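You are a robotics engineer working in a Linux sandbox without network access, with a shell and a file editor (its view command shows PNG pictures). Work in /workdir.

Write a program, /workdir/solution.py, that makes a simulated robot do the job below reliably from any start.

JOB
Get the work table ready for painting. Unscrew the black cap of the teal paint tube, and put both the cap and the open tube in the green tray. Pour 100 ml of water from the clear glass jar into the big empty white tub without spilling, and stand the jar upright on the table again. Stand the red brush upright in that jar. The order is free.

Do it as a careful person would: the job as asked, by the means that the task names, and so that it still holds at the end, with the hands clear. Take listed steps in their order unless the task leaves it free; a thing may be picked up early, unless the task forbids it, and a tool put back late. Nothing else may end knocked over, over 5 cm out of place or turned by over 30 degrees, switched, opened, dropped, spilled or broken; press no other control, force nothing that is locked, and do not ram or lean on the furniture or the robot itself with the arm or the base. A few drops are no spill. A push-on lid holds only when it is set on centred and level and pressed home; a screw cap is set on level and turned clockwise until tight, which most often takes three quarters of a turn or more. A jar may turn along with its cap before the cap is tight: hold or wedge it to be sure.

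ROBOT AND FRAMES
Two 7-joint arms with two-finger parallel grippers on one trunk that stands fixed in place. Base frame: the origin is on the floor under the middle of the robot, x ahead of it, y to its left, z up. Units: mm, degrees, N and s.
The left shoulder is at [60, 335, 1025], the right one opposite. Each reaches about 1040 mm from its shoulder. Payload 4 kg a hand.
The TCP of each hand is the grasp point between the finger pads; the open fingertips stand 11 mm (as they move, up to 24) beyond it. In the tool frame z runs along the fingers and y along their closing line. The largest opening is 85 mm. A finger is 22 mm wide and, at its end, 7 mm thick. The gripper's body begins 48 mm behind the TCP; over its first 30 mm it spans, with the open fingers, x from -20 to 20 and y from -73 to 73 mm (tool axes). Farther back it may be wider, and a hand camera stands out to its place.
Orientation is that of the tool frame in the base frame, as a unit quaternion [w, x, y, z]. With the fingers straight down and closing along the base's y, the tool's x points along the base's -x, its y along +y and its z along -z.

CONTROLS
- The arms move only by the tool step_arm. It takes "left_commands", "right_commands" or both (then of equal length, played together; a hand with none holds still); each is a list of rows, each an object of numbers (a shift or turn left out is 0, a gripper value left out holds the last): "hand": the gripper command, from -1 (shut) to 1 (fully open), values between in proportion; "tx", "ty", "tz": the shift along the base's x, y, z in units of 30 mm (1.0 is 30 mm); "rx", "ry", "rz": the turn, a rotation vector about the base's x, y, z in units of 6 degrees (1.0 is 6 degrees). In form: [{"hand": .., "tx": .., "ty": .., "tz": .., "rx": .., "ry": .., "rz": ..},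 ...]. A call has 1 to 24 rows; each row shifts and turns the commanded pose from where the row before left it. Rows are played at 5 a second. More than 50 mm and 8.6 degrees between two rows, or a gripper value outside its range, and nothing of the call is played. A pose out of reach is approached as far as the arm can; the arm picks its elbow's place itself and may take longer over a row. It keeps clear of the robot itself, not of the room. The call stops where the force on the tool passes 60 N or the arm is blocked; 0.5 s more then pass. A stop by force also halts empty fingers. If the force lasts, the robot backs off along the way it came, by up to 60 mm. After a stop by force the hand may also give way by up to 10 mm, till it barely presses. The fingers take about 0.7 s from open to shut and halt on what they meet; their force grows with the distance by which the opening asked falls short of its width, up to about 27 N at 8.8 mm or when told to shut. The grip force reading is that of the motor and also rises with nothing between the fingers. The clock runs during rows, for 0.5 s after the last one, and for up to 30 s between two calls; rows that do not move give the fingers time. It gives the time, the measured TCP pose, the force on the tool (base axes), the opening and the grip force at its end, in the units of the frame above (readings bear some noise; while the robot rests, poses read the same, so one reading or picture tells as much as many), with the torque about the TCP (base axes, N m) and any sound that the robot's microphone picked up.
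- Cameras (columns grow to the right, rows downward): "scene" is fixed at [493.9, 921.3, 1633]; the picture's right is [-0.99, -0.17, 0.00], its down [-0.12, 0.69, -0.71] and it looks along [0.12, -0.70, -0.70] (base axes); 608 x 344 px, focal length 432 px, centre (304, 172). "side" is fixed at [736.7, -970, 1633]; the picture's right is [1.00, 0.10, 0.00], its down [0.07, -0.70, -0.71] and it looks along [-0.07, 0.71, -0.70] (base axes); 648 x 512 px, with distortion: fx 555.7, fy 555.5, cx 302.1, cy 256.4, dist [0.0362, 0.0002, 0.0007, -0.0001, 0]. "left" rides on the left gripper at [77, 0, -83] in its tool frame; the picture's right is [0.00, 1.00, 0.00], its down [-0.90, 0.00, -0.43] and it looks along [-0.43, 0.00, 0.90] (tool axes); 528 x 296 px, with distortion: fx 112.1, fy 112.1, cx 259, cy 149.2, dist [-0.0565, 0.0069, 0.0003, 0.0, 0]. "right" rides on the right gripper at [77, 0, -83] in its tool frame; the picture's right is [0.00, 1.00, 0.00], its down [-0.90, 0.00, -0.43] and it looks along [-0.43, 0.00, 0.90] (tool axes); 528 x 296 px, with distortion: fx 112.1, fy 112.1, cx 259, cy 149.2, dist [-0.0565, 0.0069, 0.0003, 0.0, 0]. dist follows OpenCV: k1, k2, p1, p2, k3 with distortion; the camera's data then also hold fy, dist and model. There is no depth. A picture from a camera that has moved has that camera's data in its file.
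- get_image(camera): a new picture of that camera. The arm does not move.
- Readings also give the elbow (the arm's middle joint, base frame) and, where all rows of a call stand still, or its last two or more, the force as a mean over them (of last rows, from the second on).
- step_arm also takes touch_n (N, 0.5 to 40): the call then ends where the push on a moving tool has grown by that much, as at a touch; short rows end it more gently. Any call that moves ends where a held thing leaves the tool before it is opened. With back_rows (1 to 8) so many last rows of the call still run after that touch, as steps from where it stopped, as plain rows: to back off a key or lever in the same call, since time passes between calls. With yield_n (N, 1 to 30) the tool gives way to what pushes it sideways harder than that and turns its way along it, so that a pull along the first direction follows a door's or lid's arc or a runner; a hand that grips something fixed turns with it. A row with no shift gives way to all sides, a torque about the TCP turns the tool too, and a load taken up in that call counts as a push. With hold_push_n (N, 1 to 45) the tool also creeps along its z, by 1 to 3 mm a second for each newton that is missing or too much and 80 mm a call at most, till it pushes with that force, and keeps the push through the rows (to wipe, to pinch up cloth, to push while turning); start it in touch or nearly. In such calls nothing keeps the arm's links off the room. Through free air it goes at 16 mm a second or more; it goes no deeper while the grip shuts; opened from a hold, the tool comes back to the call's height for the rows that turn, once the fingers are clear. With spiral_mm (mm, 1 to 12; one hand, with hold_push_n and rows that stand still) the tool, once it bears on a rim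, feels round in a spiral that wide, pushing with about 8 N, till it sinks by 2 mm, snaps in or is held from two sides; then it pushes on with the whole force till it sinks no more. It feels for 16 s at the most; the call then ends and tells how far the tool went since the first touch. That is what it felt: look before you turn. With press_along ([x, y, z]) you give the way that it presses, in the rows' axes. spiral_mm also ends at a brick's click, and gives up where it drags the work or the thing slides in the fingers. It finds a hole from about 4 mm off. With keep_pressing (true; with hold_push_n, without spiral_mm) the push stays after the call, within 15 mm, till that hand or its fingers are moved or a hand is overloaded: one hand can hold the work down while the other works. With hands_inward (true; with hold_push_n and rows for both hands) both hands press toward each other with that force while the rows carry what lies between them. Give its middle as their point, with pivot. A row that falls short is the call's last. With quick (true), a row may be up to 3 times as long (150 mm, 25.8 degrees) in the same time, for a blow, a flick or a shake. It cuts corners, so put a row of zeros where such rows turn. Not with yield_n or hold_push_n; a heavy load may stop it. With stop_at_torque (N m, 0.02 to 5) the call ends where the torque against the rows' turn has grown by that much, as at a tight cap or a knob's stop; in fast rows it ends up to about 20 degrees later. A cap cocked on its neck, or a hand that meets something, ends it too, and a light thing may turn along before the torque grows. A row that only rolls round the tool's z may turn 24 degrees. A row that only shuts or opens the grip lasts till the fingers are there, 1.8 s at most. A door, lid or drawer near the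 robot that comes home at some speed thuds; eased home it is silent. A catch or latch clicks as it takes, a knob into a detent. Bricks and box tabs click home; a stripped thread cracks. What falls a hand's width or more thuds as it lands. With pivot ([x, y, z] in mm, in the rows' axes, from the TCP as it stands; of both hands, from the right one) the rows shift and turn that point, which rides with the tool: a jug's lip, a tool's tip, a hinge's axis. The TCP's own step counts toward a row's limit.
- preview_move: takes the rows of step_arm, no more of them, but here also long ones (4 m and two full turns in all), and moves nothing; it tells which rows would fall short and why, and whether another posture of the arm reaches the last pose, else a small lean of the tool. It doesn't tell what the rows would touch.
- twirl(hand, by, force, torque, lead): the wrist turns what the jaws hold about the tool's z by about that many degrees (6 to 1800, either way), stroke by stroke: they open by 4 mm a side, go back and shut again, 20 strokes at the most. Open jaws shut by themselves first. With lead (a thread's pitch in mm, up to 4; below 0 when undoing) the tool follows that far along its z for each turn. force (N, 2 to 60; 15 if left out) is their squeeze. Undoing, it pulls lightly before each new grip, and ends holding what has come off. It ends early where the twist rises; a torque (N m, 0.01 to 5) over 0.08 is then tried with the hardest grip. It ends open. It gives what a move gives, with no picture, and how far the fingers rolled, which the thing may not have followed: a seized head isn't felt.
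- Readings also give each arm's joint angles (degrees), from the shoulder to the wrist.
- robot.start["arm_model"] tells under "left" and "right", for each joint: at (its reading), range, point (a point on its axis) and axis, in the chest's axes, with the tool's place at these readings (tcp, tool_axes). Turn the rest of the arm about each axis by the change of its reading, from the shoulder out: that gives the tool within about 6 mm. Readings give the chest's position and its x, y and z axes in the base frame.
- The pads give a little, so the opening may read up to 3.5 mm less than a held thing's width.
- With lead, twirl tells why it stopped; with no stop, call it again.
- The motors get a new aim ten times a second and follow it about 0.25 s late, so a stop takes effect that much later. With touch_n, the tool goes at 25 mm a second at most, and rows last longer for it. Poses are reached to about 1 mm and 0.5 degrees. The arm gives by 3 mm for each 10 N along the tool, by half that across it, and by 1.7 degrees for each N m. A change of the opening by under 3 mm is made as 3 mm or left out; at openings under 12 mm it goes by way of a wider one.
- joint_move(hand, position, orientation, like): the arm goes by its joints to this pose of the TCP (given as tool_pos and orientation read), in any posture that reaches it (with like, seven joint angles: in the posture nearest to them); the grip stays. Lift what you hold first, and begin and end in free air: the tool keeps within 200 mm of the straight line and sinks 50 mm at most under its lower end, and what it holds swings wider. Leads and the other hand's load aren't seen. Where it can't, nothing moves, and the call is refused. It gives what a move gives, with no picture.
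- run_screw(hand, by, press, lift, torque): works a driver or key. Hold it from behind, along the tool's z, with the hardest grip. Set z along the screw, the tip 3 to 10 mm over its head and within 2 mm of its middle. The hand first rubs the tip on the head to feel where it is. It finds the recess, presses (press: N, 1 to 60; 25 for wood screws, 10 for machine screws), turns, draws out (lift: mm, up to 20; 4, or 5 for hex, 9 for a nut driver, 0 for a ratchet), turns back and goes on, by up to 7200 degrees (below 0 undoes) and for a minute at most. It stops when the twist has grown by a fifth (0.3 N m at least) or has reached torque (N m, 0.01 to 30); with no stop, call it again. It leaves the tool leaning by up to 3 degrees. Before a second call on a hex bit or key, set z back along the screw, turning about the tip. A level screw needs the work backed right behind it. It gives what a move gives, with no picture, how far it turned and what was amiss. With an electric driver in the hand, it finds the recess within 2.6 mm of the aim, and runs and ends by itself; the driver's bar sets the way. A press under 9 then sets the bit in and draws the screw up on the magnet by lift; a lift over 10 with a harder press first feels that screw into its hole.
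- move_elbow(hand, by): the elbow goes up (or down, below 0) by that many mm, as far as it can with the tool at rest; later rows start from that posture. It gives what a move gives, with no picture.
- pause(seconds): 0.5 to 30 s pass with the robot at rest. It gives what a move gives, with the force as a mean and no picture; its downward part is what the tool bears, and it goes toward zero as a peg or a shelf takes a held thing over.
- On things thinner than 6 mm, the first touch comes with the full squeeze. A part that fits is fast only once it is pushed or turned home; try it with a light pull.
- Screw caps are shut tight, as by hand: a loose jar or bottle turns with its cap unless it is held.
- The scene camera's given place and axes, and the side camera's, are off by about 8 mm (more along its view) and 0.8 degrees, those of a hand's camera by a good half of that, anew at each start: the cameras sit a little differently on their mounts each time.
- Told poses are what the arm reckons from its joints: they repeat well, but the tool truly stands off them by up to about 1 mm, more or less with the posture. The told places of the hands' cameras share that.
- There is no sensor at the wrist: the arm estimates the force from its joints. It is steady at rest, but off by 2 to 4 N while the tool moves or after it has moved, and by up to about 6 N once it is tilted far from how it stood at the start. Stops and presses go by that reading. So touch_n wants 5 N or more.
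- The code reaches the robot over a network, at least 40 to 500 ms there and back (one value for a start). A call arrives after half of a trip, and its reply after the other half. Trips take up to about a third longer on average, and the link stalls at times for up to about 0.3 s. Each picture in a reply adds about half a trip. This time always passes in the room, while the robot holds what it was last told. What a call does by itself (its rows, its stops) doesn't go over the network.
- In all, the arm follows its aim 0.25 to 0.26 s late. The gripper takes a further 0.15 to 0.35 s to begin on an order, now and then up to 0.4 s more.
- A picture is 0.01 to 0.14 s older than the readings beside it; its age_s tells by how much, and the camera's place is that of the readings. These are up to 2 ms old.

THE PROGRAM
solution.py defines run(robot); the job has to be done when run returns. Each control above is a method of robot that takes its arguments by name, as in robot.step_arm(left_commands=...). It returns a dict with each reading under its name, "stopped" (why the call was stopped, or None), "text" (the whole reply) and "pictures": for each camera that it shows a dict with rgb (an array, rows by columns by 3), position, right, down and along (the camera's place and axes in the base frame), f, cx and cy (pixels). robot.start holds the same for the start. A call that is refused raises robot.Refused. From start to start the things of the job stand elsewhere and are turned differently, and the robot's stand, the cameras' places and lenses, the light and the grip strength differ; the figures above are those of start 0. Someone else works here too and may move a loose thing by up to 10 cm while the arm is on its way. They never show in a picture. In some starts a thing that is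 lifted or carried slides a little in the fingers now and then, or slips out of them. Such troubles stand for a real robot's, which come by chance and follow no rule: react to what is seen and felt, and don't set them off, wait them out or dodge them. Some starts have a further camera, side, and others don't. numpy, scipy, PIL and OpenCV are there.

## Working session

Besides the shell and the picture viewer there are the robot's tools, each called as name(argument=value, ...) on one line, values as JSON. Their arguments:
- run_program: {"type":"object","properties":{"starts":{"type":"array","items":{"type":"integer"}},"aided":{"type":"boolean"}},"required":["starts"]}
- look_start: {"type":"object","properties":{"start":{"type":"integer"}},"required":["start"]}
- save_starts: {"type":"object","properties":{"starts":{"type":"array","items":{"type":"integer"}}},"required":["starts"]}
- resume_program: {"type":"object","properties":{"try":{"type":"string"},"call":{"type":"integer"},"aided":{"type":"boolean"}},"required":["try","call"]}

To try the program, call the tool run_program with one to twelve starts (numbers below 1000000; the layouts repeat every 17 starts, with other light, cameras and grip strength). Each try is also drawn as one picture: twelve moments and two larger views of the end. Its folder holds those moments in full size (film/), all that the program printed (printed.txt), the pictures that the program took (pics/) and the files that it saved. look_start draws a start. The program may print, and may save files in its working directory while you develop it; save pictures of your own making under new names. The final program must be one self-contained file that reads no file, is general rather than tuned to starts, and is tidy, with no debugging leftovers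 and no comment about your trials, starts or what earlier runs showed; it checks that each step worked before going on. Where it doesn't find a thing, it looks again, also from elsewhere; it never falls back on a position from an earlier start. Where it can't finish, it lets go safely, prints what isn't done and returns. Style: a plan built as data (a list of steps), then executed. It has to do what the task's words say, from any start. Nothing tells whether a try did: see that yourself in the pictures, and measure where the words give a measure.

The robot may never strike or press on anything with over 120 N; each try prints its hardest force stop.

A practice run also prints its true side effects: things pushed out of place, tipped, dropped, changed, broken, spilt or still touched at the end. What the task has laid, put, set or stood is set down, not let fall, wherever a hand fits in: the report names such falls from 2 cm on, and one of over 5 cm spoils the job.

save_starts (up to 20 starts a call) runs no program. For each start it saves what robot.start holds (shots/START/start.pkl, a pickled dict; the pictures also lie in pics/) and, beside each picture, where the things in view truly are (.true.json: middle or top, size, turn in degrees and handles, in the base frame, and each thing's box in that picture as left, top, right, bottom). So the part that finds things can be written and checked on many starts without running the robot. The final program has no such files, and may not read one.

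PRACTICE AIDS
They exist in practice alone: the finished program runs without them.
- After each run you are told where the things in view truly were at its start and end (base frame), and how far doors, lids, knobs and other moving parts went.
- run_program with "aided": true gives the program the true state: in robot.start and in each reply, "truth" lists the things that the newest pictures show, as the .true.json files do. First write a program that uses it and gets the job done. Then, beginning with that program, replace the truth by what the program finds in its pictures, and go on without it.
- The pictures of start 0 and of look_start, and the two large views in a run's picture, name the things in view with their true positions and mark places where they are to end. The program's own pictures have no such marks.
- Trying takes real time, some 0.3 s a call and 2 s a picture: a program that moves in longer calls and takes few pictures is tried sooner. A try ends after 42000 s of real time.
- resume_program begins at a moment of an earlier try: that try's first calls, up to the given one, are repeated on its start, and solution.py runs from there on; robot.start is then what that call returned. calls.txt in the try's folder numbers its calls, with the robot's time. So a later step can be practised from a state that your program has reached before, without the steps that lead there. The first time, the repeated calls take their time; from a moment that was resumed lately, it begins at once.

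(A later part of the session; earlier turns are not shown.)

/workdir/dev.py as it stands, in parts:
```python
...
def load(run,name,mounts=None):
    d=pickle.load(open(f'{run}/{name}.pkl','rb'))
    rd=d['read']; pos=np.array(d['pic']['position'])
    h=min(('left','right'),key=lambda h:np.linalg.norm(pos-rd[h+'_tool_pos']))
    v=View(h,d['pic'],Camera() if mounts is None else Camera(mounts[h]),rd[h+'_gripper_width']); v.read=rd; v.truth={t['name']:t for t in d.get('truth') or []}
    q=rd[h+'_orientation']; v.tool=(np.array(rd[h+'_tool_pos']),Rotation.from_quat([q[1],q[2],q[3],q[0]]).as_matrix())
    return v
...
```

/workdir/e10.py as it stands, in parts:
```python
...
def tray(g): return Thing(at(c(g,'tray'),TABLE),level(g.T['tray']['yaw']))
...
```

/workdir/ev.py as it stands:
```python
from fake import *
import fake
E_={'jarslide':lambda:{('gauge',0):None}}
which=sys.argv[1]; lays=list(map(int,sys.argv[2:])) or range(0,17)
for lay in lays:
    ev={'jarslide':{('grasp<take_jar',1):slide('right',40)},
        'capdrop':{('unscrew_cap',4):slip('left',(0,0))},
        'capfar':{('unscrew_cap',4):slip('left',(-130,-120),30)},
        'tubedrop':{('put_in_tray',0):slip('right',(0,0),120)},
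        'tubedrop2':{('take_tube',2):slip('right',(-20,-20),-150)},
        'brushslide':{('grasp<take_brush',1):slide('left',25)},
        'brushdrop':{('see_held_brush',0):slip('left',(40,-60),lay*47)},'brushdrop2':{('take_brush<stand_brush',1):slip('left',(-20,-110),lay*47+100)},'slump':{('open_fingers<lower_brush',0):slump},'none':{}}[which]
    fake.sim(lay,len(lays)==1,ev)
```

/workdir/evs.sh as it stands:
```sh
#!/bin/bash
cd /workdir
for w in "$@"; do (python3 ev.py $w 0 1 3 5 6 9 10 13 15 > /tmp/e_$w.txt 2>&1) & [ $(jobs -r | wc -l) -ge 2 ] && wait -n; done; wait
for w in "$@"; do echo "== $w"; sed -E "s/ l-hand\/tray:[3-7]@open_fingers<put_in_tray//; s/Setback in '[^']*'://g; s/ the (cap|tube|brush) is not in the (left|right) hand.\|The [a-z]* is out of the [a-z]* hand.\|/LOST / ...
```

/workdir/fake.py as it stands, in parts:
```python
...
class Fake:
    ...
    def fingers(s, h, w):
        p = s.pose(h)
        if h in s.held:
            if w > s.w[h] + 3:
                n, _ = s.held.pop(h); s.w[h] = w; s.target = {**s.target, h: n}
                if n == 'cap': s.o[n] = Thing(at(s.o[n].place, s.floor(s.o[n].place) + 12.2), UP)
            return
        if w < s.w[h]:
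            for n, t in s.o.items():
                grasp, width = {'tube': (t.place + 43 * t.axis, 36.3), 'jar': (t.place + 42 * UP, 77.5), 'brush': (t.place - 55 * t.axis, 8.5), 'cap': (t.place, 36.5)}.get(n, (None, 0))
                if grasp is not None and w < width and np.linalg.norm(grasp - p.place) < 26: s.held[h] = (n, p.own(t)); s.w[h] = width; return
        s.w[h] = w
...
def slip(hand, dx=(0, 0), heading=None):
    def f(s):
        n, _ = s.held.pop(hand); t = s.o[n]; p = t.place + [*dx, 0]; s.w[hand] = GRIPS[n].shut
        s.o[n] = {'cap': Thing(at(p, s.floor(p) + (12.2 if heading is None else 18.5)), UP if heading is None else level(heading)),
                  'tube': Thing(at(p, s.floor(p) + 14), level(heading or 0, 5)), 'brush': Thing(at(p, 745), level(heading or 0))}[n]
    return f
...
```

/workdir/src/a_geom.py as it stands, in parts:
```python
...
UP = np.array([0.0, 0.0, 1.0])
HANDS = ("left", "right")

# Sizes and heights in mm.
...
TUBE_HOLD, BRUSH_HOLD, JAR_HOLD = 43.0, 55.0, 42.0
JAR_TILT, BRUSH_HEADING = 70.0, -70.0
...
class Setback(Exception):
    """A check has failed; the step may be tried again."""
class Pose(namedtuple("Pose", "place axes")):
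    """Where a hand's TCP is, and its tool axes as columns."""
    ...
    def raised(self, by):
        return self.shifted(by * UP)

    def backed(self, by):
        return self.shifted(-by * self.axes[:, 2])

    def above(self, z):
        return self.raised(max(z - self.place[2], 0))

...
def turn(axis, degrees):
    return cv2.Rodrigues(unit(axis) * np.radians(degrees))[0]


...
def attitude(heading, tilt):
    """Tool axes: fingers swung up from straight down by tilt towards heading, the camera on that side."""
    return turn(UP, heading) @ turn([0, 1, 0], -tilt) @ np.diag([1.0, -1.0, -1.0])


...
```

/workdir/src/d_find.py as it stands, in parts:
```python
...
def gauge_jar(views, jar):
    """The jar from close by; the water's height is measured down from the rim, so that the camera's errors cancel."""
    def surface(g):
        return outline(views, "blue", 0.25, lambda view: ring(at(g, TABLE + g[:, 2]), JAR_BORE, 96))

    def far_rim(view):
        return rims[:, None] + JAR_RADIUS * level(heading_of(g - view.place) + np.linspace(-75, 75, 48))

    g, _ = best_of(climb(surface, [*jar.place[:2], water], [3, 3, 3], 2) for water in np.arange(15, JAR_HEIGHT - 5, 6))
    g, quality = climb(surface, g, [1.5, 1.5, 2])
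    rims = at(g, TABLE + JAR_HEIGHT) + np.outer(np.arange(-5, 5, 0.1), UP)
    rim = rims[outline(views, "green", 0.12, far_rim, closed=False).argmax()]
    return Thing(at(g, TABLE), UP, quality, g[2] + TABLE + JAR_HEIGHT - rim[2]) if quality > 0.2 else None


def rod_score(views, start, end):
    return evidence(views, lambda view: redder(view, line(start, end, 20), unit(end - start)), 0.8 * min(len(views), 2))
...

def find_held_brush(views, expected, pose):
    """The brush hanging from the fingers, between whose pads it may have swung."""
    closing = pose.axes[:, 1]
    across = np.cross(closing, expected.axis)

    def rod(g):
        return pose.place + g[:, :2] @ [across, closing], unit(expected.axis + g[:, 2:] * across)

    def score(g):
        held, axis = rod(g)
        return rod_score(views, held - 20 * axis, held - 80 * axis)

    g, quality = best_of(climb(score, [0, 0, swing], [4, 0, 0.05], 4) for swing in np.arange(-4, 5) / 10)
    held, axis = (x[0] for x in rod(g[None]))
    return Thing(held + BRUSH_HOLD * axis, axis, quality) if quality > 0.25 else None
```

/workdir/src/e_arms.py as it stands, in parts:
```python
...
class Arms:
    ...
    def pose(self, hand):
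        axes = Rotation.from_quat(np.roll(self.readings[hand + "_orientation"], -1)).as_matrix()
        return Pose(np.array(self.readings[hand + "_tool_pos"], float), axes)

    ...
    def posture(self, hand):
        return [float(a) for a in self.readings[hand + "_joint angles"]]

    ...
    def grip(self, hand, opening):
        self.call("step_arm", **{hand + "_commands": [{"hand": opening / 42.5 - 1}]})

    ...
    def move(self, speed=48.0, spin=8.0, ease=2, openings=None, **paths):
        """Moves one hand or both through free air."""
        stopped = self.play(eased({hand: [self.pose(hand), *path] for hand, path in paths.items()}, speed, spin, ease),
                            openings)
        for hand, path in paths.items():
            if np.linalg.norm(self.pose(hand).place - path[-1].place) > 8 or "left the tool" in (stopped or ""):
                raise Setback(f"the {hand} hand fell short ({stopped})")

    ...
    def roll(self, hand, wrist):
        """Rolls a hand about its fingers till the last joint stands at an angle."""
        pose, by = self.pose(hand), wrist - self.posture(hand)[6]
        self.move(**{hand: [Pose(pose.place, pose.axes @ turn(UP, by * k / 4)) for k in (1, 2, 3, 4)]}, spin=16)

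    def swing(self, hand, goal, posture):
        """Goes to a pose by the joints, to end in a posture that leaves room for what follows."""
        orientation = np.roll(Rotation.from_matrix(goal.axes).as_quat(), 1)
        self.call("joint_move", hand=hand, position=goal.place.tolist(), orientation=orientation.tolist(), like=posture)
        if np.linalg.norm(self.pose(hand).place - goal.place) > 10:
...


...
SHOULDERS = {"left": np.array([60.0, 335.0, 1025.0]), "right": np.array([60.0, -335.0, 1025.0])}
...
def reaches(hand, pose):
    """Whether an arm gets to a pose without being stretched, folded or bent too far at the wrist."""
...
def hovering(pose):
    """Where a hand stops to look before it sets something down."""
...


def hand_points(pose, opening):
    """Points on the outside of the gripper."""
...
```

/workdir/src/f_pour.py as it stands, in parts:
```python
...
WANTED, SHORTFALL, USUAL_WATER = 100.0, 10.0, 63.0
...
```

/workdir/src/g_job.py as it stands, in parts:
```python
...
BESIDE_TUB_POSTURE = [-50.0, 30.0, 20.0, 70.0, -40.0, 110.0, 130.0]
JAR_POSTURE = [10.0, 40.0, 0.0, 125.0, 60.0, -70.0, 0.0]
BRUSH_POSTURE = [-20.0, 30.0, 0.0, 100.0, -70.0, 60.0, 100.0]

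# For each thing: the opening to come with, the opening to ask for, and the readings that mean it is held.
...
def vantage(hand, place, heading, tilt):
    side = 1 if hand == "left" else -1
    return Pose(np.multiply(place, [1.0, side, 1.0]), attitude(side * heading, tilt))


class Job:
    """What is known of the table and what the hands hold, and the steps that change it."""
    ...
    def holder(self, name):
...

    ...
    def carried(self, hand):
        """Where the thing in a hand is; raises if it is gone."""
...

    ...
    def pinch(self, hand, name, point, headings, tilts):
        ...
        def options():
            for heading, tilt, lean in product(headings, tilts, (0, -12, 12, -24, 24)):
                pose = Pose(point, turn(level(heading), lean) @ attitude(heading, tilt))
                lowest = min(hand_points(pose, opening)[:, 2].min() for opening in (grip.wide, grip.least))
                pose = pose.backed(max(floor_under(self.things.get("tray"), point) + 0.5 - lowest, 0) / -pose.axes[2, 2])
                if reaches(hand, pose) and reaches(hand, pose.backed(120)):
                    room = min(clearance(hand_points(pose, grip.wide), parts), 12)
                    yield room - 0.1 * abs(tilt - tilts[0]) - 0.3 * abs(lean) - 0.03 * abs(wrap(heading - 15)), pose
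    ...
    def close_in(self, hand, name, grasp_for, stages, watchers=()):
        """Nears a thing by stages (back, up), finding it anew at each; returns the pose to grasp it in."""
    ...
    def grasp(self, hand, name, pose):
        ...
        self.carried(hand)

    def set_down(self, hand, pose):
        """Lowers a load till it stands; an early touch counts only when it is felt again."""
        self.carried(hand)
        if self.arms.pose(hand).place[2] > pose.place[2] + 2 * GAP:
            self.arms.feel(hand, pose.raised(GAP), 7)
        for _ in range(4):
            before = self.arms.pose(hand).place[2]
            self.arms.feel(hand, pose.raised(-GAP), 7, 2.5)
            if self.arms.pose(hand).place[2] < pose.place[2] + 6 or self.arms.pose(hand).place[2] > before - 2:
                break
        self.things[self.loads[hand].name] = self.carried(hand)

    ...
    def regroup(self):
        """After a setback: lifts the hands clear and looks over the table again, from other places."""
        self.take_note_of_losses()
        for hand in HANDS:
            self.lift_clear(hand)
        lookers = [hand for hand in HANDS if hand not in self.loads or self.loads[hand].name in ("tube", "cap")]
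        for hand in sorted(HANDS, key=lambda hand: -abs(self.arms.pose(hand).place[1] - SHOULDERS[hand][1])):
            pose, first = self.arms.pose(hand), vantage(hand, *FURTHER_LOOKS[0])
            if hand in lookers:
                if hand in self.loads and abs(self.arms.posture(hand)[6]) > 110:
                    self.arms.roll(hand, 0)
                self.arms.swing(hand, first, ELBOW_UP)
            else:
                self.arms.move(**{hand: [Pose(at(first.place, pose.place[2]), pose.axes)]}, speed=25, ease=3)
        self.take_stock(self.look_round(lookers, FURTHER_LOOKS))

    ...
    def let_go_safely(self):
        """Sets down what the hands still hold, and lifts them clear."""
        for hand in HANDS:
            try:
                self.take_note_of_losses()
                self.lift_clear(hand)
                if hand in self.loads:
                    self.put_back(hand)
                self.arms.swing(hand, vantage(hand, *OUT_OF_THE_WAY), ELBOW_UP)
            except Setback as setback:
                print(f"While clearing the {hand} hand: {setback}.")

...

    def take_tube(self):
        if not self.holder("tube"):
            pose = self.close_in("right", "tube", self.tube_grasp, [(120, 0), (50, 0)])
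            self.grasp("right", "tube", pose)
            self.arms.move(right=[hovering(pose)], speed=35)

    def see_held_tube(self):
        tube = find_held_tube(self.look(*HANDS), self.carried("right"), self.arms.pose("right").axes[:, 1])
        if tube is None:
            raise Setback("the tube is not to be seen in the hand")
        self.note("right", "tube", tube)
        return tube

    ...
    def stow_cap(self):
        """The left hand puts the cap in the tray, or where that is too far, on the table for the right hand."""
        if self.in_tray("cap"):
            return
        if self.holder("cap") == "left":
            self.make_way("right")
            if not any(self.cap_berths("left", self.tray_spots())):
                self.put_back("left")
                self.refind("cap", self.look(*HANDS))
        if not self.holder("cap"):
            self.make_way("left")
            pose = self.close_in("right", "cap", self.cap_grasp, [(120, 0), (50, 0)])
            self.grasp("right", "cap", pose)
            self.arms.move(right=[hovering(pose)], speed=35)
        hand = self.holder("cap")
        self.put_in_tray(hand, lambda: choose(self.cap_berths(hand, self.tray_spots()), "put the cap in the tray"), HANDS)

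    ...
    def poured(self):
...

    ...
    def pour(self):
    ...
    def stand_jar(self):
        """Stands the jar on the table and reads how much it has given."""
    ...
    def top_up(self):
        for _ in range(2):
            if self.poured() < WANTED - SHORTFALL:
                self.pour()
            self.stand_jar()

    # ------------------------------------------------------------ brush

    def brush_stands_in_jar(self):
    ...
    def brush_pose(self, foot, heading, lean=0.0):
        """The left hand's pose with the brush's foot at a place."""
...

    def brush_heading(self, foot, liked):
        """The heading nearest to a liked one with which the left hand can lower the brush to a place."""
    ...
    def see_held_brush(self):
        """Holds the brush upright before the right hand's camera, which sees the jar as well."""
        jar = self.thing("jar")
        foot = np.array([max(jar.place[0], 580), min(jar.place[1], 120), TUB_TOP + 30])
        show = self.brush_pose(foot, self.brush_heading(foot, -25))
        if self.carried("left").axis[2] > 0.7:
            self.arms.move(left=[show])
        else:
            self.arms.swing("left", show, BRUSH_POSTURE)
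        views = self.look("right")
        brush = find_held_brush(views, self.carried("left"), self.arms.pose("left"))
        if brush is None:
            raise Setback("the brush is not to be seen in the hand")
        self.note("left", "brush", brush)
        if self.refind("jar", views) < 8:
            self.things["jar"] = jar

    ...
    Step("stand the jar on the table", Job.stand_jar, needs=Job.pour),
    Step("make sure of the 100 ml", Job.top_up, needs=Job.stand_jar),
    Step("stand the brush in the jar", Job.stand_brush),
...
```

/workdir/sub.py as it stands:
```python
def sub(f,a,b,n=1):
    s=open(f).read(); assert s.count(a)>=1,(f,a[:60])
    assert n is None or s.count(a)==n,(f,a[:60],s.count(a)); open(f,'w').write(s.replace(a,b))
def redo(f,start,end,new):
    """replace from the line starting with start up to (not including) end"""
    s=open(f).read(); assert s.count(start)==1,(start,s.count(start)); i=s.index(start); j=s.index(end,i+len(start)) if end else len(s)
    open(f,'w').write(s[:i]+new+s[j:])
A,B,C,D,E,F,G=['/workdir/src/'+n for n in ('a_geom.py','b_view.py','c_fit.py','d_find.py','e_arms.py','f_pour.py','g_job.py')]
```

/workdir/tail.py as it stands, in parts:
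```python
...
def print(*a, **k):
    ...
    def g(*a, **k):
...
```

```bash
cd /workdir && python3 ev.py brushdrop 6 | sed -n '54,80p' | cut -c1-170; cat /tmp/nom.txt | sed -E "s/ l-hand\/tray:[3-7]@open_fingers<put_in_tray//" | cut -c1-200; sed -n 1,40p kin.py
```

```text
53 t158 rows5 take_brush<stand_brush l[ 896.  129. 1041.] q[ 18.  50.  24.  52. -52.  39.  39.] 
54 t160 rows8 see_held_brush<stand_brush l[ 595.  120. 1089.] q[  9.   9. -10. 116. -96.   4. 100.] 
   >>> Setback in 'stand the brush in the jar': the brush is not in the left hand.
55 t162 pause take_note_of_losses<regroup 
   >>> The brush is out of the left hand.
56 t163 rows1 open_fingers<take_note_of_losses l[ 595.  120. 1089.] q[  9.   9. -10. 116. -96.   4. 100.] 
57 t165 rows1 open_fingers<lift_clear l[ 595.  120. 1089.] q[  9.   9. -10. 116. -96.   4. 100.] 
58 t166 rows5 lift_clear<regroup l[ 550.  141. 1123.] q[ 16.  -1.  -2. 119. -48.   9.  52.] 
59 t168 rows1 open_fingers<lift_clear r[590. -95. 960.] q[ -6.  43.  -0. 104.  94. -68. -35.] 
60 t170 rows7 lift_clear<regroup r[ 575. -149. 1030.] q[-11.  35.   2. 103. 102. -75. -44.] 
61 t175 swing regroup l[ 560.  340. 1060.] q[ 7. 16. 10. 88. -2. 62. -2.] 
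62 t182 swing regroup r[ 560. -340. 1060.] q[ 7. 16. 10. 88. -2. 62. -2.] 
63 t183 rows2 look_round<regroup l[ 560.  340. 1060.] q[ 7. 16. 10. 88. -2. 62. -2.] r[ 560. -340. 1060.] q[ 7. 16. 10. 88. -2. 62. -2.] 
64 t186 rows9 look_round<regroup l[ 620.  190. 1030.] q[  1.  28.  -8.  76. -12.  63.  51.] r[ 620. -190. 1030.] q[  1.  28.  -8.  76. -12.  63.  51.] 
65 t188 rows7 look_round<regroup l[ 470.  190. 1010.] q[ 23.   9.   3. 105.   3.  51. -12.] r[ 470. -190. 1010.] q[ 23.   9.   3. 105.   3.  51. -12.] 
66 t191 rows12 take_brush<stand_brush r[590. -95. 960.] q[-27.  49. -32. 104. -73.  48. 141.] 
67 t197 swing take_brush<stand_brush l[ 610.   51. 1000.] q[ 40.  57.   7.  29.  20. 105.  43.] 
68 t199 rows4 close_in<_close l[610.  51. 899.] q[41. 59.  7. 43. 19. 90. 36.] 
69 t201 rows4 close_in<_close l[617.  82. 807.] q[39. 62.  7. 54. 20. 76. 33.] 
70 t203 rows9 grasp<take_brush l[621. 100. 771.] q[38. 64.  7. 57. 20. 71. 33.] 
71 t205 rows1 grasp<take_brush l[621. 100. 771.] q[38. 64.  7. 57. 20. 71. 33.] 
   >>> Setback in 'stand the brush in the jar': the brush is not in the left hand.
72 t206 pause take_note_of_losses<regroup 
   >>> The brush is out of the left hand.
73 t208 rows1 open_fingers<take_note_of_losses l[621. 100. 771.] q[38. 64.  7. 57. 20. 71. 33.] 
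74 t209 rows1 open_fingers<lift_clear l[621. 100. 771.] q[38. 64.  7. 57. 20. 71. 33.] 
75 t213 rows13 lift_clear<regroup l[ 615.   73. 1030.] q[ 39.  55.   7.  27.  20. 107.  46.] 
L0 t174 wet47 The job is done. 
L1 t171 wet46 The job is done. 
L2 t171 wet46 The job is done. 
L3 t175 wet47 The job is done.  l/jump:8@lower_brush<stand_brush
L4 t171 wet45 The job is done.  
L5 t173 wet46 The job is done.  
L6 t170 wet46 The job is done. 
L7 t174 wet46 The job is done. 
L8 t172 wet46 The job is done. 
L9 t173 wet46 The job is done.  l/jump:1@lower_brush<stand_brush
L10 t172 wet46 The job is done.  l/jump:3@lower_brush<stand_brush
L11 t172 wet46 The job is done.  l/jump:7@lower_brush<stand_brush
L12 t173 wet46 The job is done.  l/jump:6@lower_brush<stand_brush
L13 t175 wet47 The job is done.  
L14 t172 wet46 The job is done. 
L15 t174 wet46 The job is done.  l/jump:3@lower_brush<stand_brush
L16 t173 wet46 The job is done. 
from base0 import *
class Kin:
    def __init__(s,start,h):
        m=start['arm_model'][h]; s.at=np.array(m['at']); s.rng=np.array(m['range'])
        o=np.array(start['chest position']); s.P=np.array(m['point'])+o; s.A=np.array([unit(a) for a in m['axis']])
        s.tcp=np.array(m['tcp'])+o; s.R=Rot.from_matrix(np.array(m['tool_axes']).T).as_matrix()
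    def fk(s,q):
        R=np.eye(3); t=np.zeros(3); P=[];A=[]
        for i in range(7):
            P.append(R@s.P[i]+t); A.append(R@s.A[i])
            Ri=cv2.Rodrigues(s.A[i]*np.radians(q[i]-s.at[i]))[0]
            t=t+R@(s.P[i]-Ri@s.P[i]); R=R@Ri
        return R@s.tcp+t,R@s.R,np.array(P),np.array(A)
    def ik(s,p,R,q0,it=100,pref=None):
        q=np.array(q0,float)
        for k in range(it):
            x,Rx,P,A=s.fk(q)
            e=np.r_[p-x,300*cv2.Rodrigues(R@Rx.T)[0].ravel()]
            if np.linalg.norm(e)<0.2 and (pref is None or k>30): break
            J=np.vstack([np.cross(A,x-P).T,300*A.T])
            Ji=J.T@np.linalg.inv(J@J.T+100*np.eye(6))
            dq=np.degrees(Ji@e)
            if pref is not None and k<30: dq+=0.3*(np.eye(7)-Ji@J)@(pref-q)
            dq*=min(1,10/max(1e-9,np.abs(dq).max()))
            q=np.clip(q+dq,s.rng[:,0],s.rng[:,1])
        return q,np.linalg.norm(e),P
if __name__=='__main__':
    st=pickle.load(open('shots/0/start.pkl','rb'))
    K={h:Kin(st,h) for h in('left','right')}
    print(K['right'].fk([-39.8, 90.4, -70.2, 109.6, -6.0, -6.2, 101.4])[:3])
    def path(h,wps,q):
        k=K[h]; p,R=k.fk(q)[:2]
        for (p1,R1) in wps:
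            rv=Rot.from_matrix(R1@R.T).as_rotvec(); worst=0
            for a in np.linspace(0,1,15)[1:]:
                q,e,P=k.ik(p+(np.array(p1)-p)*a,Rot.from_rotvec(rv*a).as_matrix()@R,q); worst=max(worst,e)
            p,R=np.array(p1,float),R1
            print(h,p1,q.round(0),round(worst,1),'elbow',P[3].round(0),'wrist',P[5].round(0))
        return q
    q=path('right',[([560,-150,1000],hand_R(180,0)),([560,-150,1000],hand_R(90,0)),([560,-150,1000],hand_R(0,0)),([560,-150,900],hand_R(45,10)),([560,-150,900],hand_R(65,70)),([600,-60,830],hand_R(65,70))],K['right'].at)
```

```bash
cd /workdir && cat > ed5.py <<'EOF'
from sub import *
sub(G,'''                if reaches(hand, pose) and reaches(hand, pose.backed(120)):
''','''                low_enough = hand_points(pose, grip.least)[:, 2].min() < point[2] - 1
                if low_enough and reaches(hand, pose) and reaches(hand, pose.backed(120)):
''')
sub(D,'def find_held_brush(views, expected, pose):\n    """The brush hanging from the fingers, between whose pads it may have swung."""\n    closing = pose.axes[:, 1]\n    across = np.cross(closing, expected.axis)\n',
      'def find_held_brush(views, expected, closing):\n    """The brush hanging from the fingers, between whose pads it may have swung."""\n    pinched, across = expected.place - BRUSH_HOLD * expected.axis, np.cross(closing, expected.axis)\n')
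sub(D,'return pose.place + g[:, :2] @ [across, closing]','return pinched + g[:, :2] @ [across, closing]')
sub(G,'self.carried("left"), self.arms.pose("left"))','self.carried("left"), self.arms.pose("left").axes[:, 1])')
sub(G,'''                self.pour()
            self.stand_jar()
''','''                self.pour()
            self.stand_jar()
        if abs(self.poured() - WANTED) > SHORTFALL:
            raise Setback(f"the tub has got {self.poured():.0f} ml")
''')
sub(G,'Job.top_up, needs=Job.stand_jar)','Job.top_up, needs=Job.stand_jar, attempts=1)')
sub(D,'if quality > 0.2 else None\n\n\ndef rod_score','if quality > 0.13 else None\n\n\ndef rod_score')
EOF
python3 ed5.py && ./evs.sh brushdrop slump jarslide capdrop capfar tubedrop tubedrop2 brushslide 2>&1 | cut -c1-220; python3 - <<'EOF'
import pickle
L=pickle.load(open('/workdir/layouts.pk','rb'))
for i in range(17):
    t=L[i]; t={x['name']:x for x in t} if isinstance(t,list) else t
    print(i,[round(v) for v in t['mixing tub']['centre'][:2]],[round(v) for v in t['rinsing jar']['centre'][:2]],end=' | ')
EOF
```

```text
== brushdrop
L0 t286 wet159 LOST  the left hand fell short (None).| joint_move was refused: no posture.|Setback in 'stand the brush in the jar ['left out of reach 8 in take_brush<stand_brush q[ 26.  65.  -1.   2. -11. 109. -30.]', 'l
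L1 t253 wet128 LOST  the left hand fell short (None).| the left hand fell short (None).|  ['left out of reach 11 in lower_brush<stand_brush q[  15.   61.   31.  145. -134.  117.  175.]', 'left out of reach 8 in lift_clea
L3 t238 wet110 LOST The job is done.  l-hand/pots:-35@take_brush<stand_brush brush/pots:-24@take_brush<stand_brush
L5 t231 wet104 LOST The job is done.  l-hand/jar:-17@grasp<take_brush l/limit:7@see_held_brush<stand_brush brush/pots:-24@grasp<take_brush
L6 t320 wet196 LOST  the brush is not in the left hand.|The brush is out of the left hand.| the brush is not in the left hand.|Th 
L9 t232 wet105 LOST The job is done.  arms/:8@see_held_brush<stand_brush
L10 t336 wet210 LOST  the brush is not in the left hand.|The brush is out of the left hand.| the brush is not in the left hand.|Th  l-hand/jar:-27@grasp<take_brush
L13 t330 wet201 LOST  the brush is not in the left hand.|The brush is out of the left hand.| the brush is not in the left hand.|Th ['left out of reach 5 in lift_clear<regroup q[ 44.  65.   0.   2.  15. 106.  69.]', 'left
L15 t275 wet147 LOST  joint_move was refused: no posture.| joint_move was refused: no posture.|Setback in 'stand the brush in the  
== slump
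L0 t189 wet62 The brush leans in the jar by 34 degrees.|The job is done. 
L1 t186 wet61 The brush leans in the jar by 34 degrees.|The job is done. 
L3 t189 wet61 The brush leans in the jar by 34 degrees.|The job is done.  l/jump:8@lower_brush<stand_brush
L5 t188 wet61 The brush leans in the jar by 34 degrees.|The job is done.  
L6 t185 wet61 The brush leans in the jar by 34 degrees.|The job is done. 
L9 t188 wet61 The brush leans in the jar by 34 degrees.|The job is done.  l/jump:1@lower_brush<stand_brush
L10 t187 wet61 The brush leans in the jar by 34 degrees.|The job is done.  l/jump:3@lower_brush<stand_brush
L13 t190 wet62 The brush leans in the jar by 34 degrees.|The job is done.  
L15 t189 wet61 The brush leans in the jar by 34 degrees.|The job is done.  l/jump:3@lower_brush<stand_brush
== jarslide
L0 t207 wet47 The jar has slid down in the fingers.|The job is done. 
L1 t202 wet46 The jar has slid down in the fingers.|The job is done. 
L3 t207 wet47 The jar has slid down in the fingers.|The job is done. 
L5 t206 wet46 The jar has slid down in the fingers.|The job is done.  
L6 t200 wet46 The jar has slid down in the fingers.|The job is done. 
L9 t204 wet46 The jar has slid down in the fingers.|The job is done.  l/jump:3@lower_brush<stand_brush
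L10 t203 wet46 The jar has slid down in the fingers.|The job is done.  l/jump:6@lower_brush<stand_brush
L13 t208 wet47 The jar has slid down in the fingers.|The job is done.  
L15 t207 wet46 The jar has slid down in the fingers.|The job is done.  l/jump:6@lower_brush<stand_brush
== capdrop
L0 t208 wet47 LOST The job is done.  r-hand/jar:-7@grasp<stow_cap
L1 t206 wet46 LOST The job is done.  
L3 t209 wet47 LOST The job is done.  l/jump:8@lower_brush<stand_brush
L5 t208 wet46 LOST The job is done.  
L6 t205 wet46 LOST The job is done.  
L9 t208 wet46 LOST The job is done.  l/jump:1@lower_brush<stand_brush
L10 t206 wet46 LOST The job is done.  l/jump:3@lower_brush<stand_brush
L13 t209 wet47 LOST The job is done.  
L15 t209 wet46 LOST The job is done.  l/jump:3@lower_brush<stand_brush
== capfar
L0 t208 wet47 LOST The job is done.  
L1 t206 wet46 LOST The job is done.  
L3 t208 wet47 LOST The job is done.  l/jump:8@lower_brush<stand_brush
L5 t208 wet46 LOST The job is done.  
L6 t205 wet46 LOST The job is done.  
L9 t208 wet46 LOST The job is done.  l/jump:1@lower_brush<stand_brush
L10 t206 wet46 LOST The job is done.  l/jump:3@lower_brush<stand_brush
L13 t208 wet47 LOST The job is done.  r-hand/jar:-3@grasp<stow_cap
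L15 t209 wet46 LOST The job is done.  l/jump:3@lower_brush<stand_brush
== tubedrop
L0 t215 wet47 LOST The job is done. 
L1 t212 wet46 LOST The job is done. 
L3 t216 wet47 LOST The job is done.  l/jump:8@lower_brush<stand_brush
L5 t215 wet46 LOST The job is done.  
L6 t211 wet46 LOST The job is done.  
L9 t214 wet46 LOST The job is done.  l/jump:1@lower_brush<stand_brush
L10 t213 wet46 LOST The job is done.  l/jump:3@lower_brush<stand_brush
L13 t216 wet47 LOST The job is done.  
L15 t216 wet46 LOST The job is done.  l/jump:3@lower_brush<stand_brush
== tubedrop2
L0 t201 wet47 LOST  the right hand fell short (None).| the right hand fell short (None).| the right hand fell short (None).|Not done ['right out of reach 6 in unscrew_cap q[  39.   58.   64.   61.  -53.  103. -175.]', 'r
L1 t198 wet46 LOST  the right hand fell short (None).| the right hand fell short (None).| the right hand fell short (None).|Not done ['right out of reach 7 in unscrew_cap q[  45.   59.   75.   70.  -61.  106. -175.]', 'r
L3 t202 wet47 LOST  the right hand fell short (None).| the right hand fell short (None).| the right hand fell short (None).|Not done ['right out of reach 5 in unscrew_cap q[  46.   58.   79.   79.  -61.  106. -175.]', 'r
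L5 t200 wet46 LOST  the right hand fell short (None).| the right hand fell short (None).| the right hand fell short (None).|Not done ['right out of reach 7 in unscrew_cap q[  45.   59.   75.   70.  -61.  106. -175.]', 'r
L6 t198 wet46 LOST  the right hand fell short (None).| the right hand fell short (None).| the right hand fell short (None).|Not done ['right out of reach 5 in unscrew_cap q[  46.   57.   69.   67.  -55.  102. -175.]', 'r
L9 t201 wet46 LOST  the right hand fell short (None).| the right hand fell short (None).| the right hand fell short (None).|Not done ['right out of reach 4 in unscrew_cap q[  41.   54.   67.   72.  -53.  101. -175.]', 'r
L10 t199 wet46 LOST  the right hand fell short (None).| the right hand fell short (None).| the right hand fell short (None).|Not done ['right out of reach 7 in unscrew_cap q[  45.   59.   75.   70.  -61.  106. -175.]', '
L13 t203 wet47 LOST  the right hand fell short (None).| the right hand fell short (None).| the right hand fell short (None).|Not done ['right out of reach 7 in unscrew_cap q[  45.   59.   75.   70.  -61.  106. -175.]', '
L15 t201 wet46 LOST  the right hand fell short (None).| the right hand fell short (None).| the right hand fell short (None).|Not done ['right out of reach 7 in unscrew_cap q[  45.   59.   75.   70.  -61.  106. -175.]', '
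== brushslide
L0 t174 wet47 The job is done. 
L1 t171 wet46 The job is done. 
L3 t175 wet47 The job is done. 
L5 t173 wet46 The job is done.  
L6 t170 wet46 The job is done. 
L9 t173 wet46 The job is done.  l/jump:8@lower_brush<stand_brush
L10 t172 wet46 The job is done.  l/jump:8@lower_brush<stand_brush
L13 t175 wet47 The job is done.  
L15 t174 wet46 The job is done. 
0 [586, 449] [639, 29] | 1 [549, 371] [586, 105] | 2 [509, 223] [598, 27] | 3 [438, 331] [394, -48] | 4 [457, 330] [393, 131] | 5 [520, 421] [553, 78] | 6 [546, 357] [571, 166] | 7 [459, 375] [408, 55] | 8 [491, 415] [450, 69] | 9 [540, 248] [461, 20] | 10 [489, 226] [510, 12] | 11 [491, 379] [534, 36] | 12 [481, 307] [482, 45] | 13 [505, 253] [443, -92] | 14 [502, 377] [447, 158] | 15 [505, 364] [491, 35] | 16 [496, 474] [552, 233] | 
```

```bash
cd /workdir && python3 ev.py tubedrop2 6 | sed -n '7,44p' | cut -c1-170; python3 fake.py 6 | sed -n '7,16p' | cut -c1-170;  python3 ev.py brushdrop 6 | sed -n '68,72p' | cut -c1-170
```

```text
7 t20 rows11 close_in<_close r[578. -86. 876.] q[ 16.  33.  -6. 102. -19.  24.  41.] 
8 t22 rows3 close_in<_close r[599. -65. 812.] q[ 17.  42.  -7.  99. -19.  17.  42.] 
9 t25 rows11 grasp<take_tube r[614. -50. 767.] q[ 17.  49.  -7.  96. -20.  13.  42.] 
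10 t26 rows1 grasp<take_tube r[614. -50. 767.] q[ 17.  49.  -7.  96. -20.  13.  42.] 
11 t28 rows5 take_tube<unscrew_cap r[608. -56. 905.] q[ 21.  34.  -1.  92. -18.  32.  37.] 
12 t31 rows11 unscrew_cap r[560. -78. 935.] q[-19.  45. -38.  91. -26.  47.  99.] l[ 560.   69. 1023.] q[ -3.  38.  -1.  92. -69.  76.  38.] 
   >>> Setback in 'unscrew the cap': the tube is not in the right hand.
13 t33 pause take_note_of_losses<regroup 
   >>> The tube is out of the right hand.
14 t35 rows1 open_fingers<take_note_of_losses r[560. -78. 935.] q[-19.  45. -38.  91. -26.  47.  99.] 
15 t36 rows1 open_fingers<lift_clear l[ 560.   69. 1023.] q[ -3.  38.  -1.  92. -69.  76.  38.] 
16 t38 rows5 lift_clear<regroup l[ 560.  123. 1049.] q[ -8.  36.   1.  89. -65.  83.  36.] 
17 t39 rows1 open_fingers<lift_clear r[560. -78. 935.] q[-19.  45. -38.  91. -26.  47.  99.] 
18 t41 rows7 lift_clear<regroup r[ 560. -121. 1030.] q[-24.  37. -39.  84. -26.  62.  94.] 
19 t47 swing regroup r[ 560. -340. 1060.] q[ 7. 16. 10. 88. -2. 62. -2.] 
20 t52 swing regroup l[ 560.  340. 1060.] q[ 7. 16. 10. 88. -2. 62. -2.] 
21 t54 rows2 look_round<regroup l[ 560.  340. 1060.] q[ 7. 16. 10. 88. -2. 62. -2.] r[ 560. -340. 1060.] q[ 7. 16. 10. 88. -2. 62. -2.] 
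22 t56 rows9 look_round<regroup l[ 620.  190. 1030.] q[  1.  28.  -8.  76. -12.  63.  51.] r[ 620. -190. 1030.] q[  1.  28.  -8.  76. -12.  63.  51.] 
23 t58 rows7 look_round<regroup l[ 470.  190. 1010.] q[ 23.   9.   3. 105.   3.  51. -12.] r[ 470. -190. 1010.] q[ 23.   9.   3. 105.   3.  51. -12.] 
24 t64 rows23 close_in<_close r[ 543. -113.  884.] q[  40.   47.   30.   71.  -20.   78. -160.] 
25 t66 rows3 close_in<_close r[ 533. -119.  815.] q[  40.   51.   29.   78.  -22.   67. -158.] 
26 t69 rows11 grasp<take_tube r[ 525. -124.  766.] q[  39.   54.   28.   82.  -24.   61. -156.] 
27 t70 rows1 grasp<take_tube r[ 525. -124.  766.] q[  39.   54.   28.   82.  -24.   61. -156.] 
28 t72 rows5 take_tube<unscrew_cap r[ 528. -122.  906.] q[  41.   44.   31.   74.  -19.   78. -160.] 
29 t75 rows unscrew_cap r[ 539. -106.  925.] q[  46.   57.   69.   67.  -55.  102. -175.] l[ 495.  156. 1014.] q[ 11.  14.   1. 101. -23.  54.   9.] 
   >>> Setback in 'unscrew the cap': the right hand fell short (None).
30 t76 pause take_note_of_losses<regroup 
31 t78 rows1 open_fingers<lift_clear l[ 495.  156. 1014.] q[ 11.  14.   1. 101. -23.  54.   9.] 
32 t80 rows5 lift_clear<regroup l[ 485.  176. 1069.] q[  9.  10.   2.  95. -21.  64.   8.] 
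33 t81 rows lift_clear<regroup r[ 543. -107. 1008.] q[  46.   57.   83.   58.  -63.  117. -175.] 
34 t82 rows regroup r[ 558. -111. 1004.] q[  46.   60.   88.   57.  -67.  117. -175.] 
   >>> Setback in 'unscrew the cap': the right hand fell short (None).
35 t84 pause take_note_of_losses<regroup 
36 t86 rows1 open_fingers<lift_clear l[ 485.  176. 1069.] q[  9.  10.   2.  95. -21.  64.   8.] 
37 t87 rows5 lift_clear<regroup l[ 475.  197. 1125.] q[  7.   7.   3.  89. -20.  74.   8.] 
38 t89 rows lift_clear<regroup r[ 561. -111. 1016.] q[  46.   58.   87.   55.  -66.  117. -175.] 
39 t90 rows regroup r[ 575. -114. 1014.] q[  46.   60.   92.   55.  -70.  117. -175.] 
   >>> Setback in 'unscrew the cap': the right hand fell short (None).
7 t20 rows11 close_in<_close r[578. -86. 876.] q[ 16.  33.  -6. 102. -19.  24.  41.] 
8 t22 rows3 close_in<_close r[599. -65. 812.] q[ 17.  42.  -7.  99. -19.  17.  42.] 
9 t25 rows11 grasp<take_tube r[614. -50. 767.] q[ 17.  49.  -7.  96. -20.  13.  42.] 
10 t26 rows1 grasp<take_tube r[614. -50. 767.] q[ 17.  49.  -7.  96. -20.  13.  42.] 
11 t28 rows5 take_tube<unscrew_cap r[608. -56. 905.] q[ 21.  34.  -1.  92. -18.  32.  37.] 
12 t31 rows11 unscrew_cap r[560. -78. 935.] q[-19.  45. -38.  91. -26.  47.  99.] l[ 560.   69. 1023.] q[ -3.  38.  -1.  92. -69.  76.  38.] 
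13 t33 rows3 unscrew_cap l[560.   6. 964.] q[  3.  44.  -3.  94. -75.  67.  44.] 
14 t35 rows9 unscrew_cap l[560. -31. 947.] q[  6.  46.  -4.  94. -77.  63.  45.] 
15 t65 twirl unscrew_cap l[560. -31. 947.] q[   6.   46.   -4.   94.  -77.   63. -153.] come off
16 t67 rows5 unscrew_cap l[560.  42. 981.] q[  -0.   42.   -2.   94.  -72.   71. -155.] 
65 t188 rows7 look_round<regroup l[ 470.  190. 1010.] q[ 23.   9.   3. 105.   3.  51. -12.] r[ 470. -190. 1010.] q[ 23.   9.   3. 105.   3.  51. -12.] 
66 t191 rows12 take_brush<stand_brush r[590. -95. 960.] q[-27.  49. -32. 104. -73.  48. 141.] 
67 t197 swing take_brush<stand_brush l[ 610.   51. 1000.] q[ 40.  57.   7.  29.  20. 105.  43.] 
68 t199 rows4 close_in<_close l[610.  51. 899.] q[41. 59.  7. 43. 19. 90. 36.] 
69 t201 rows4 close_in<_close l[617.  82. 807.] q[39. 62.  7. 54. 20. 76. 33.] 
```

```bash
cd /workdir && cat > ed6.py <<'EOF'
from sub import *
sub(G,'.min() < point[2] - 1\n','.min() < point[2] - 3\n')
sub(E,'''        pose, by = self.pose(hand), wrist - self.posture(hand)[6]
        self.move(**{hand: [Pose(pose.place, pose.axes @ turn(UP, by * k / 4)) for k in (1, 2, 3, 4)]}, spin=16)
''','''        pose, by = self.pose(hand), SIDES[hand] * (wrist - self.posture(hand)[6])
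        self.move(**{hand: [Pose(pose.place, pose.axes @ turn(UP, by * k / 4)) for k in (1, 2, 3, 4)]}, spin=16)

    def unwind(self, hand):
        """Brings a last joint that stands near its limit back to the middle, high over the table."""
        if abs(self.posture(hand)[6]) > 120:
            self.move(**{hand: [self.pose(hand).above(1000)]})
            self.roll(hand, 0)
''')
sub(A,'HANDS = ("left", "right")\n','HANDS, SIDES = ("left", "right"), {"left": 1, "right": -1}\n')
sub(G,'''    side = 1 if hand == "left" else -1
    return Pose(np.multiply(place, [1.0, side, 1.0]), attitude(side * heading, tilt))''','''    return Pose(np.multiply(place, [1.0, SIDES[hand], 1.0]), attitude(SIDES[hand] * heading, tilt))''')
sub(G,'''                if hand in self.loads and abs(self.arms.posture(hand)[6]) > 110:
                    self.arms.roll(hand, 0)
''','''                if hand in self.loads:
                    self.arms.unwind(hand)
''')
redo(G,'    def take_tube(self):','    def see_held_tube','''    def take_tube(self):
        if not self.holder("tube"):
            self.pick_up("tube", self.tube_grasp)

''')
sub(G,'''    def set_down(self, hand, pose):''','''    def pick_up(self, name, grasp_for):
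        """The right hand takes a thing that lies on the table or in the tray."""
        pose = self.close_in("right", name, grasp_for, [(120, 0), (50, 0)])
        self.grasp("right", name, pose)
        self.arms.move(right=[hovering(pose)], speed=35)
        self.arms.unwind("right")

    def set_down(self, hand, pose):''')
sub(G,'''            pose = self.close_in("right", "cap", self.cap_grasp, [(120, 0), (50, 0)])
            self.grasp("right", "cap", pose)
            self.arms.move(right=[hovering(pose)], speed=35)
''','''            self.pick_up("cap", self.cap_grasp)
''')
sub(G,'''        else:
            self.arms.swing("left", show, BRUSH_POSTURE)''','''        else:
            self.arms.unwind("left")
            self.arms.swing("left", show, BRUSH_POSTURE)''')
sub('ev.py',"{('take_tube',2):slip('right',(-20,-20),-150)}","{('pick_up<take_tube',0):slip('right',(-20,-20),lay*47)}")
sub('fake.py',"np.linalg.norm(grasp - p.place) < 26","np.linalg.norm(grasp - p.place) < 28")
EOF
python3 ed6.py && ./evs.sh brushdrop tubedrop2 tubedrop capfar 2>&1 | cut -c1-220
```

```text
== brushdrop
L0 t258 wet131 LOST  no way to take the brush is in reach.| no way to take the brush is in reach.|Setback in 'stand the brush in  
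L1 t253 wet128 LOST  the left hand fell short (None).| the left hand fell short (None).|  ['left out of reach 11 in lower_brush<stand_brush q[  15.   61.   31.  145. -134.  117.  175.]', 'left out of reach 8 in lift_clea
L3 t238 wet110 LOST The job is done.  l-hand/pots:-35@take_brush<stand_brush brush/pots:-24@take_brush<stand_brush
L5 t231 wet104 LOST The job is done.  l-hand/jar:-17@grasp<take_brush l/limit:7@see_held_brush<stand_brush brush/pots:-24@grasp<take_brush
L6 t307 wet183 LOST  the left hand fell short (None).| the left hand fell short (None).|  ['left out of reach 5 in lower_brush<stand_brush q[  32.   15.   14.  140. -175.   55.  174.]', 'left out of reach 24 in lower_bru
L9 t232 wet105 LOST The job is done.  arms/:8@see_held_brush<stand_brush
L10 t233 wet107 LOST The job is done.  l-hand/pots:6@grasp<take_brush l-hand/jar:-12@grasp<take_brush arms/:4@see_held_brush<stand_brush
L13 t259 wet130 LOST  no way to take the brush is in reach.| no way to take the brush is in reach.|Setback in 'stand the brush in   
L15 t275 wet147 LOST  joint_move was refused: no posture.| joint_move was refused: no posture.|Setback in 'stand the brush in the  
== tubedrop2
L0 t215 wet47 LOST The job is done. 
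L1 t212 wet46 LOST The job is done. 
L3 t223 wet47 LOST The job is done.  l/jump:8@lower_brush<stand_brush
L5 t222 wet46 LOST The job is done.  
L6 t215 wet46 LOST The job is done. 
L9 t215 wet46 LOST The job is done.  l/jump:1@lower_brush<stand_brush
L10 t215 wet46 LOST The job is done.  l/jump:3@lower_brush<stand_brush
L13 t223 wet47 LOST The job is done.  
L15 t216 wet46 LOST The job is done.  l/jump:3@lower_brush<stand_brush
== tubedrop
L0 t215 wet47 LOST The job is done. 
L1 t212 wet46 LOST The job is done. 
L3 t219 wet47 LOST The job is done.  l/jump:8@lower_brush<stand_brush
L5 t218 wet46 LOST The job is done.  
L6 t211 wet46 LOST The job is done.  
L9 t209 wet0 LOST  the right hand fell short (None).| the right hand fell short (None).|Setback in 'put the open tube  ['right out of reach 84 in pick_up<take_tube q[ -2.  73.  -7.   2.   8. 116. 123.]', 'right out of re
L10 t216 wet46 LOST The job is done.  l/jump:3@lower_brush<stand_brush
L13 t220 wet47 LOST The job is done.  
L15 t223 wet46 LOST The job is done.  r/limit:8@pick_up<take_tube l/jump:3@lower_brush<stand_brush
== capfar
L0 t208 wet47 LOST The job is done.  
L1 t206 wet46 LOST The job is done.  
L3 t208 wet47 LOST The job is done.  r-hand/jar:-21@grasp<pick_up l/jump:8@lower_brush<stand_brush cap/jar:-4@grasp<pick_up
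L5 t208 wet46 LOST The job is done.  
L6 t205 wet46 LOST The job is done.  
L9 t208 wet46 LOST The job is done.  l/jump:1@lower_brush<stand_brush
L10 t206 wet46 LOST The job is done.  r-hand/jar:-1@grasp<pick_up l/jump:3@lower_brush<stand_brush
L13 t332 wet47 LOST  the cap is not in the right hand.|The cap is out of the right hand.| the cap is not in the right hand.|The cap is out of the righ  r-hand/jar:-11@grasp<pick_up r-hand/cap:-4@set_down<stand_jar jar/ca
L15 t209 wet46 LOST The job is done.  l/jump:3@lower_brush<stand_brush
```

```bash
cd /workdir && cat > ed7.py <<'EOF'
from sub import *
sub(E,'''            self.move(**{hand: [self.pose(hand).above(1000)]})
''','''            self.move(**{hand: [self.pose(hand).raised(40), Pose(SHOULDERS[hand] + [480, 0, 30], self.pose(hand).axes)]})
''')
sub(G,'''        show = self.brush_pose(foot, self.brush_heading(foot, -25))
        if self.carried("left").axis[2] > 0.7:
            self.arms.move(left=[show])
        else:
            self.arms.unwind("left")
            self.arms.swing("left", show, BRUSH_POSTURE)''','''        if self.carried("left").axis[2] > 0.7:
            self.arms.move(left=[self.brush_pose(foot, self.brush_heading(foot, -25))])
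        else:
            self.arms.unwind("left")
            self.arms.swing("left", self.brush_pose(foot, self.brush_heading(foot, BRUSH_HEADING)), SIDEWAYS_POSTURE)''')
sub(G,'BRUSH_POSTURE = [-20.0, 30.0, 0.0, 100.0, -70.0, 60.0, 100.0]\n','')
sub(G,'JAR_POSTURE','SIDEWAYS_POSTURE',None)
EOF
python3 ed7.py && ./evs.sh brushdrop tubedrop 2>&1 | cut -c1-260
```

```text
== brushdrop
L0 t258 wet131 LOST  no way to take the brush is in reach.| no way to take the brush is in reach.|Setback in 'stand the brush in  
L1 t261 wet136 LOST  the left hand fell short (None).| the left hand fell short (None).|  ['left out of reach 3 in lower_brush<stand_brush q[  -2.   57.    8.  145.   48. -104.   12.]', 'left out of reach 7 in lift_clear<regroup q[  -3.   57.    8.  145.   50.
L3 t238 wet110 LOST The job is done.  l-hand/pots:-35@take_brush<stand_brush brush/pots:-24@take_brush<stand_brush brush/tub:4@see_held_brush<stand_brush
L5 t229 wet102 LOST The job is done.  l-hand/jar:-17@grasp<take_brush brush/pots:-24@grasp<take_brush
L6 t227 wet103 LOST The job is done.  l-hand/jar:6@take_brush<stand_brush l/limit:5@lower_brush<stand_brush
L9 t230 wet103 LOST The job is done. 
L10 t234 wet108 LOST The job is done.  l-hand/pots:6@grasp<take_brush l-hand/jar:-12@grasp<take_brush
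L13 t259 wet130 LOST  no way to take the brush is in reach.| no way to take the brush is in reach.|Setback in 'stand the brush in   
L15 t275 wet147 LOST  joint_move was refused: no posture.| joint_move was refused: no posture.|Setback in 'stand the brush in the  
== tubedrop
L0 t215 wet47 LOST The job is done. 
L1 t212 wet46 LOST The job is done. 
L3 t219 wet47 LOST The job is done.  l/jump:8@lower_brush<stand_brush
L5 t218 wet46 LOST The job is done.  
L6 t211 wet46 LOST The job is done.  
L9 t222 wet46 LOST The job is done.  l/jump:1@lower_brush<stand_brush
L10 t216 wet46 LOST The job is done.  l/jump:3@lower_brush<stand_brush
L13 t220 wet47 LOST The job is done.  
L15 t223 wet46 LOST The job is done.  l/jump:3@lower_brush<stand_brush
```

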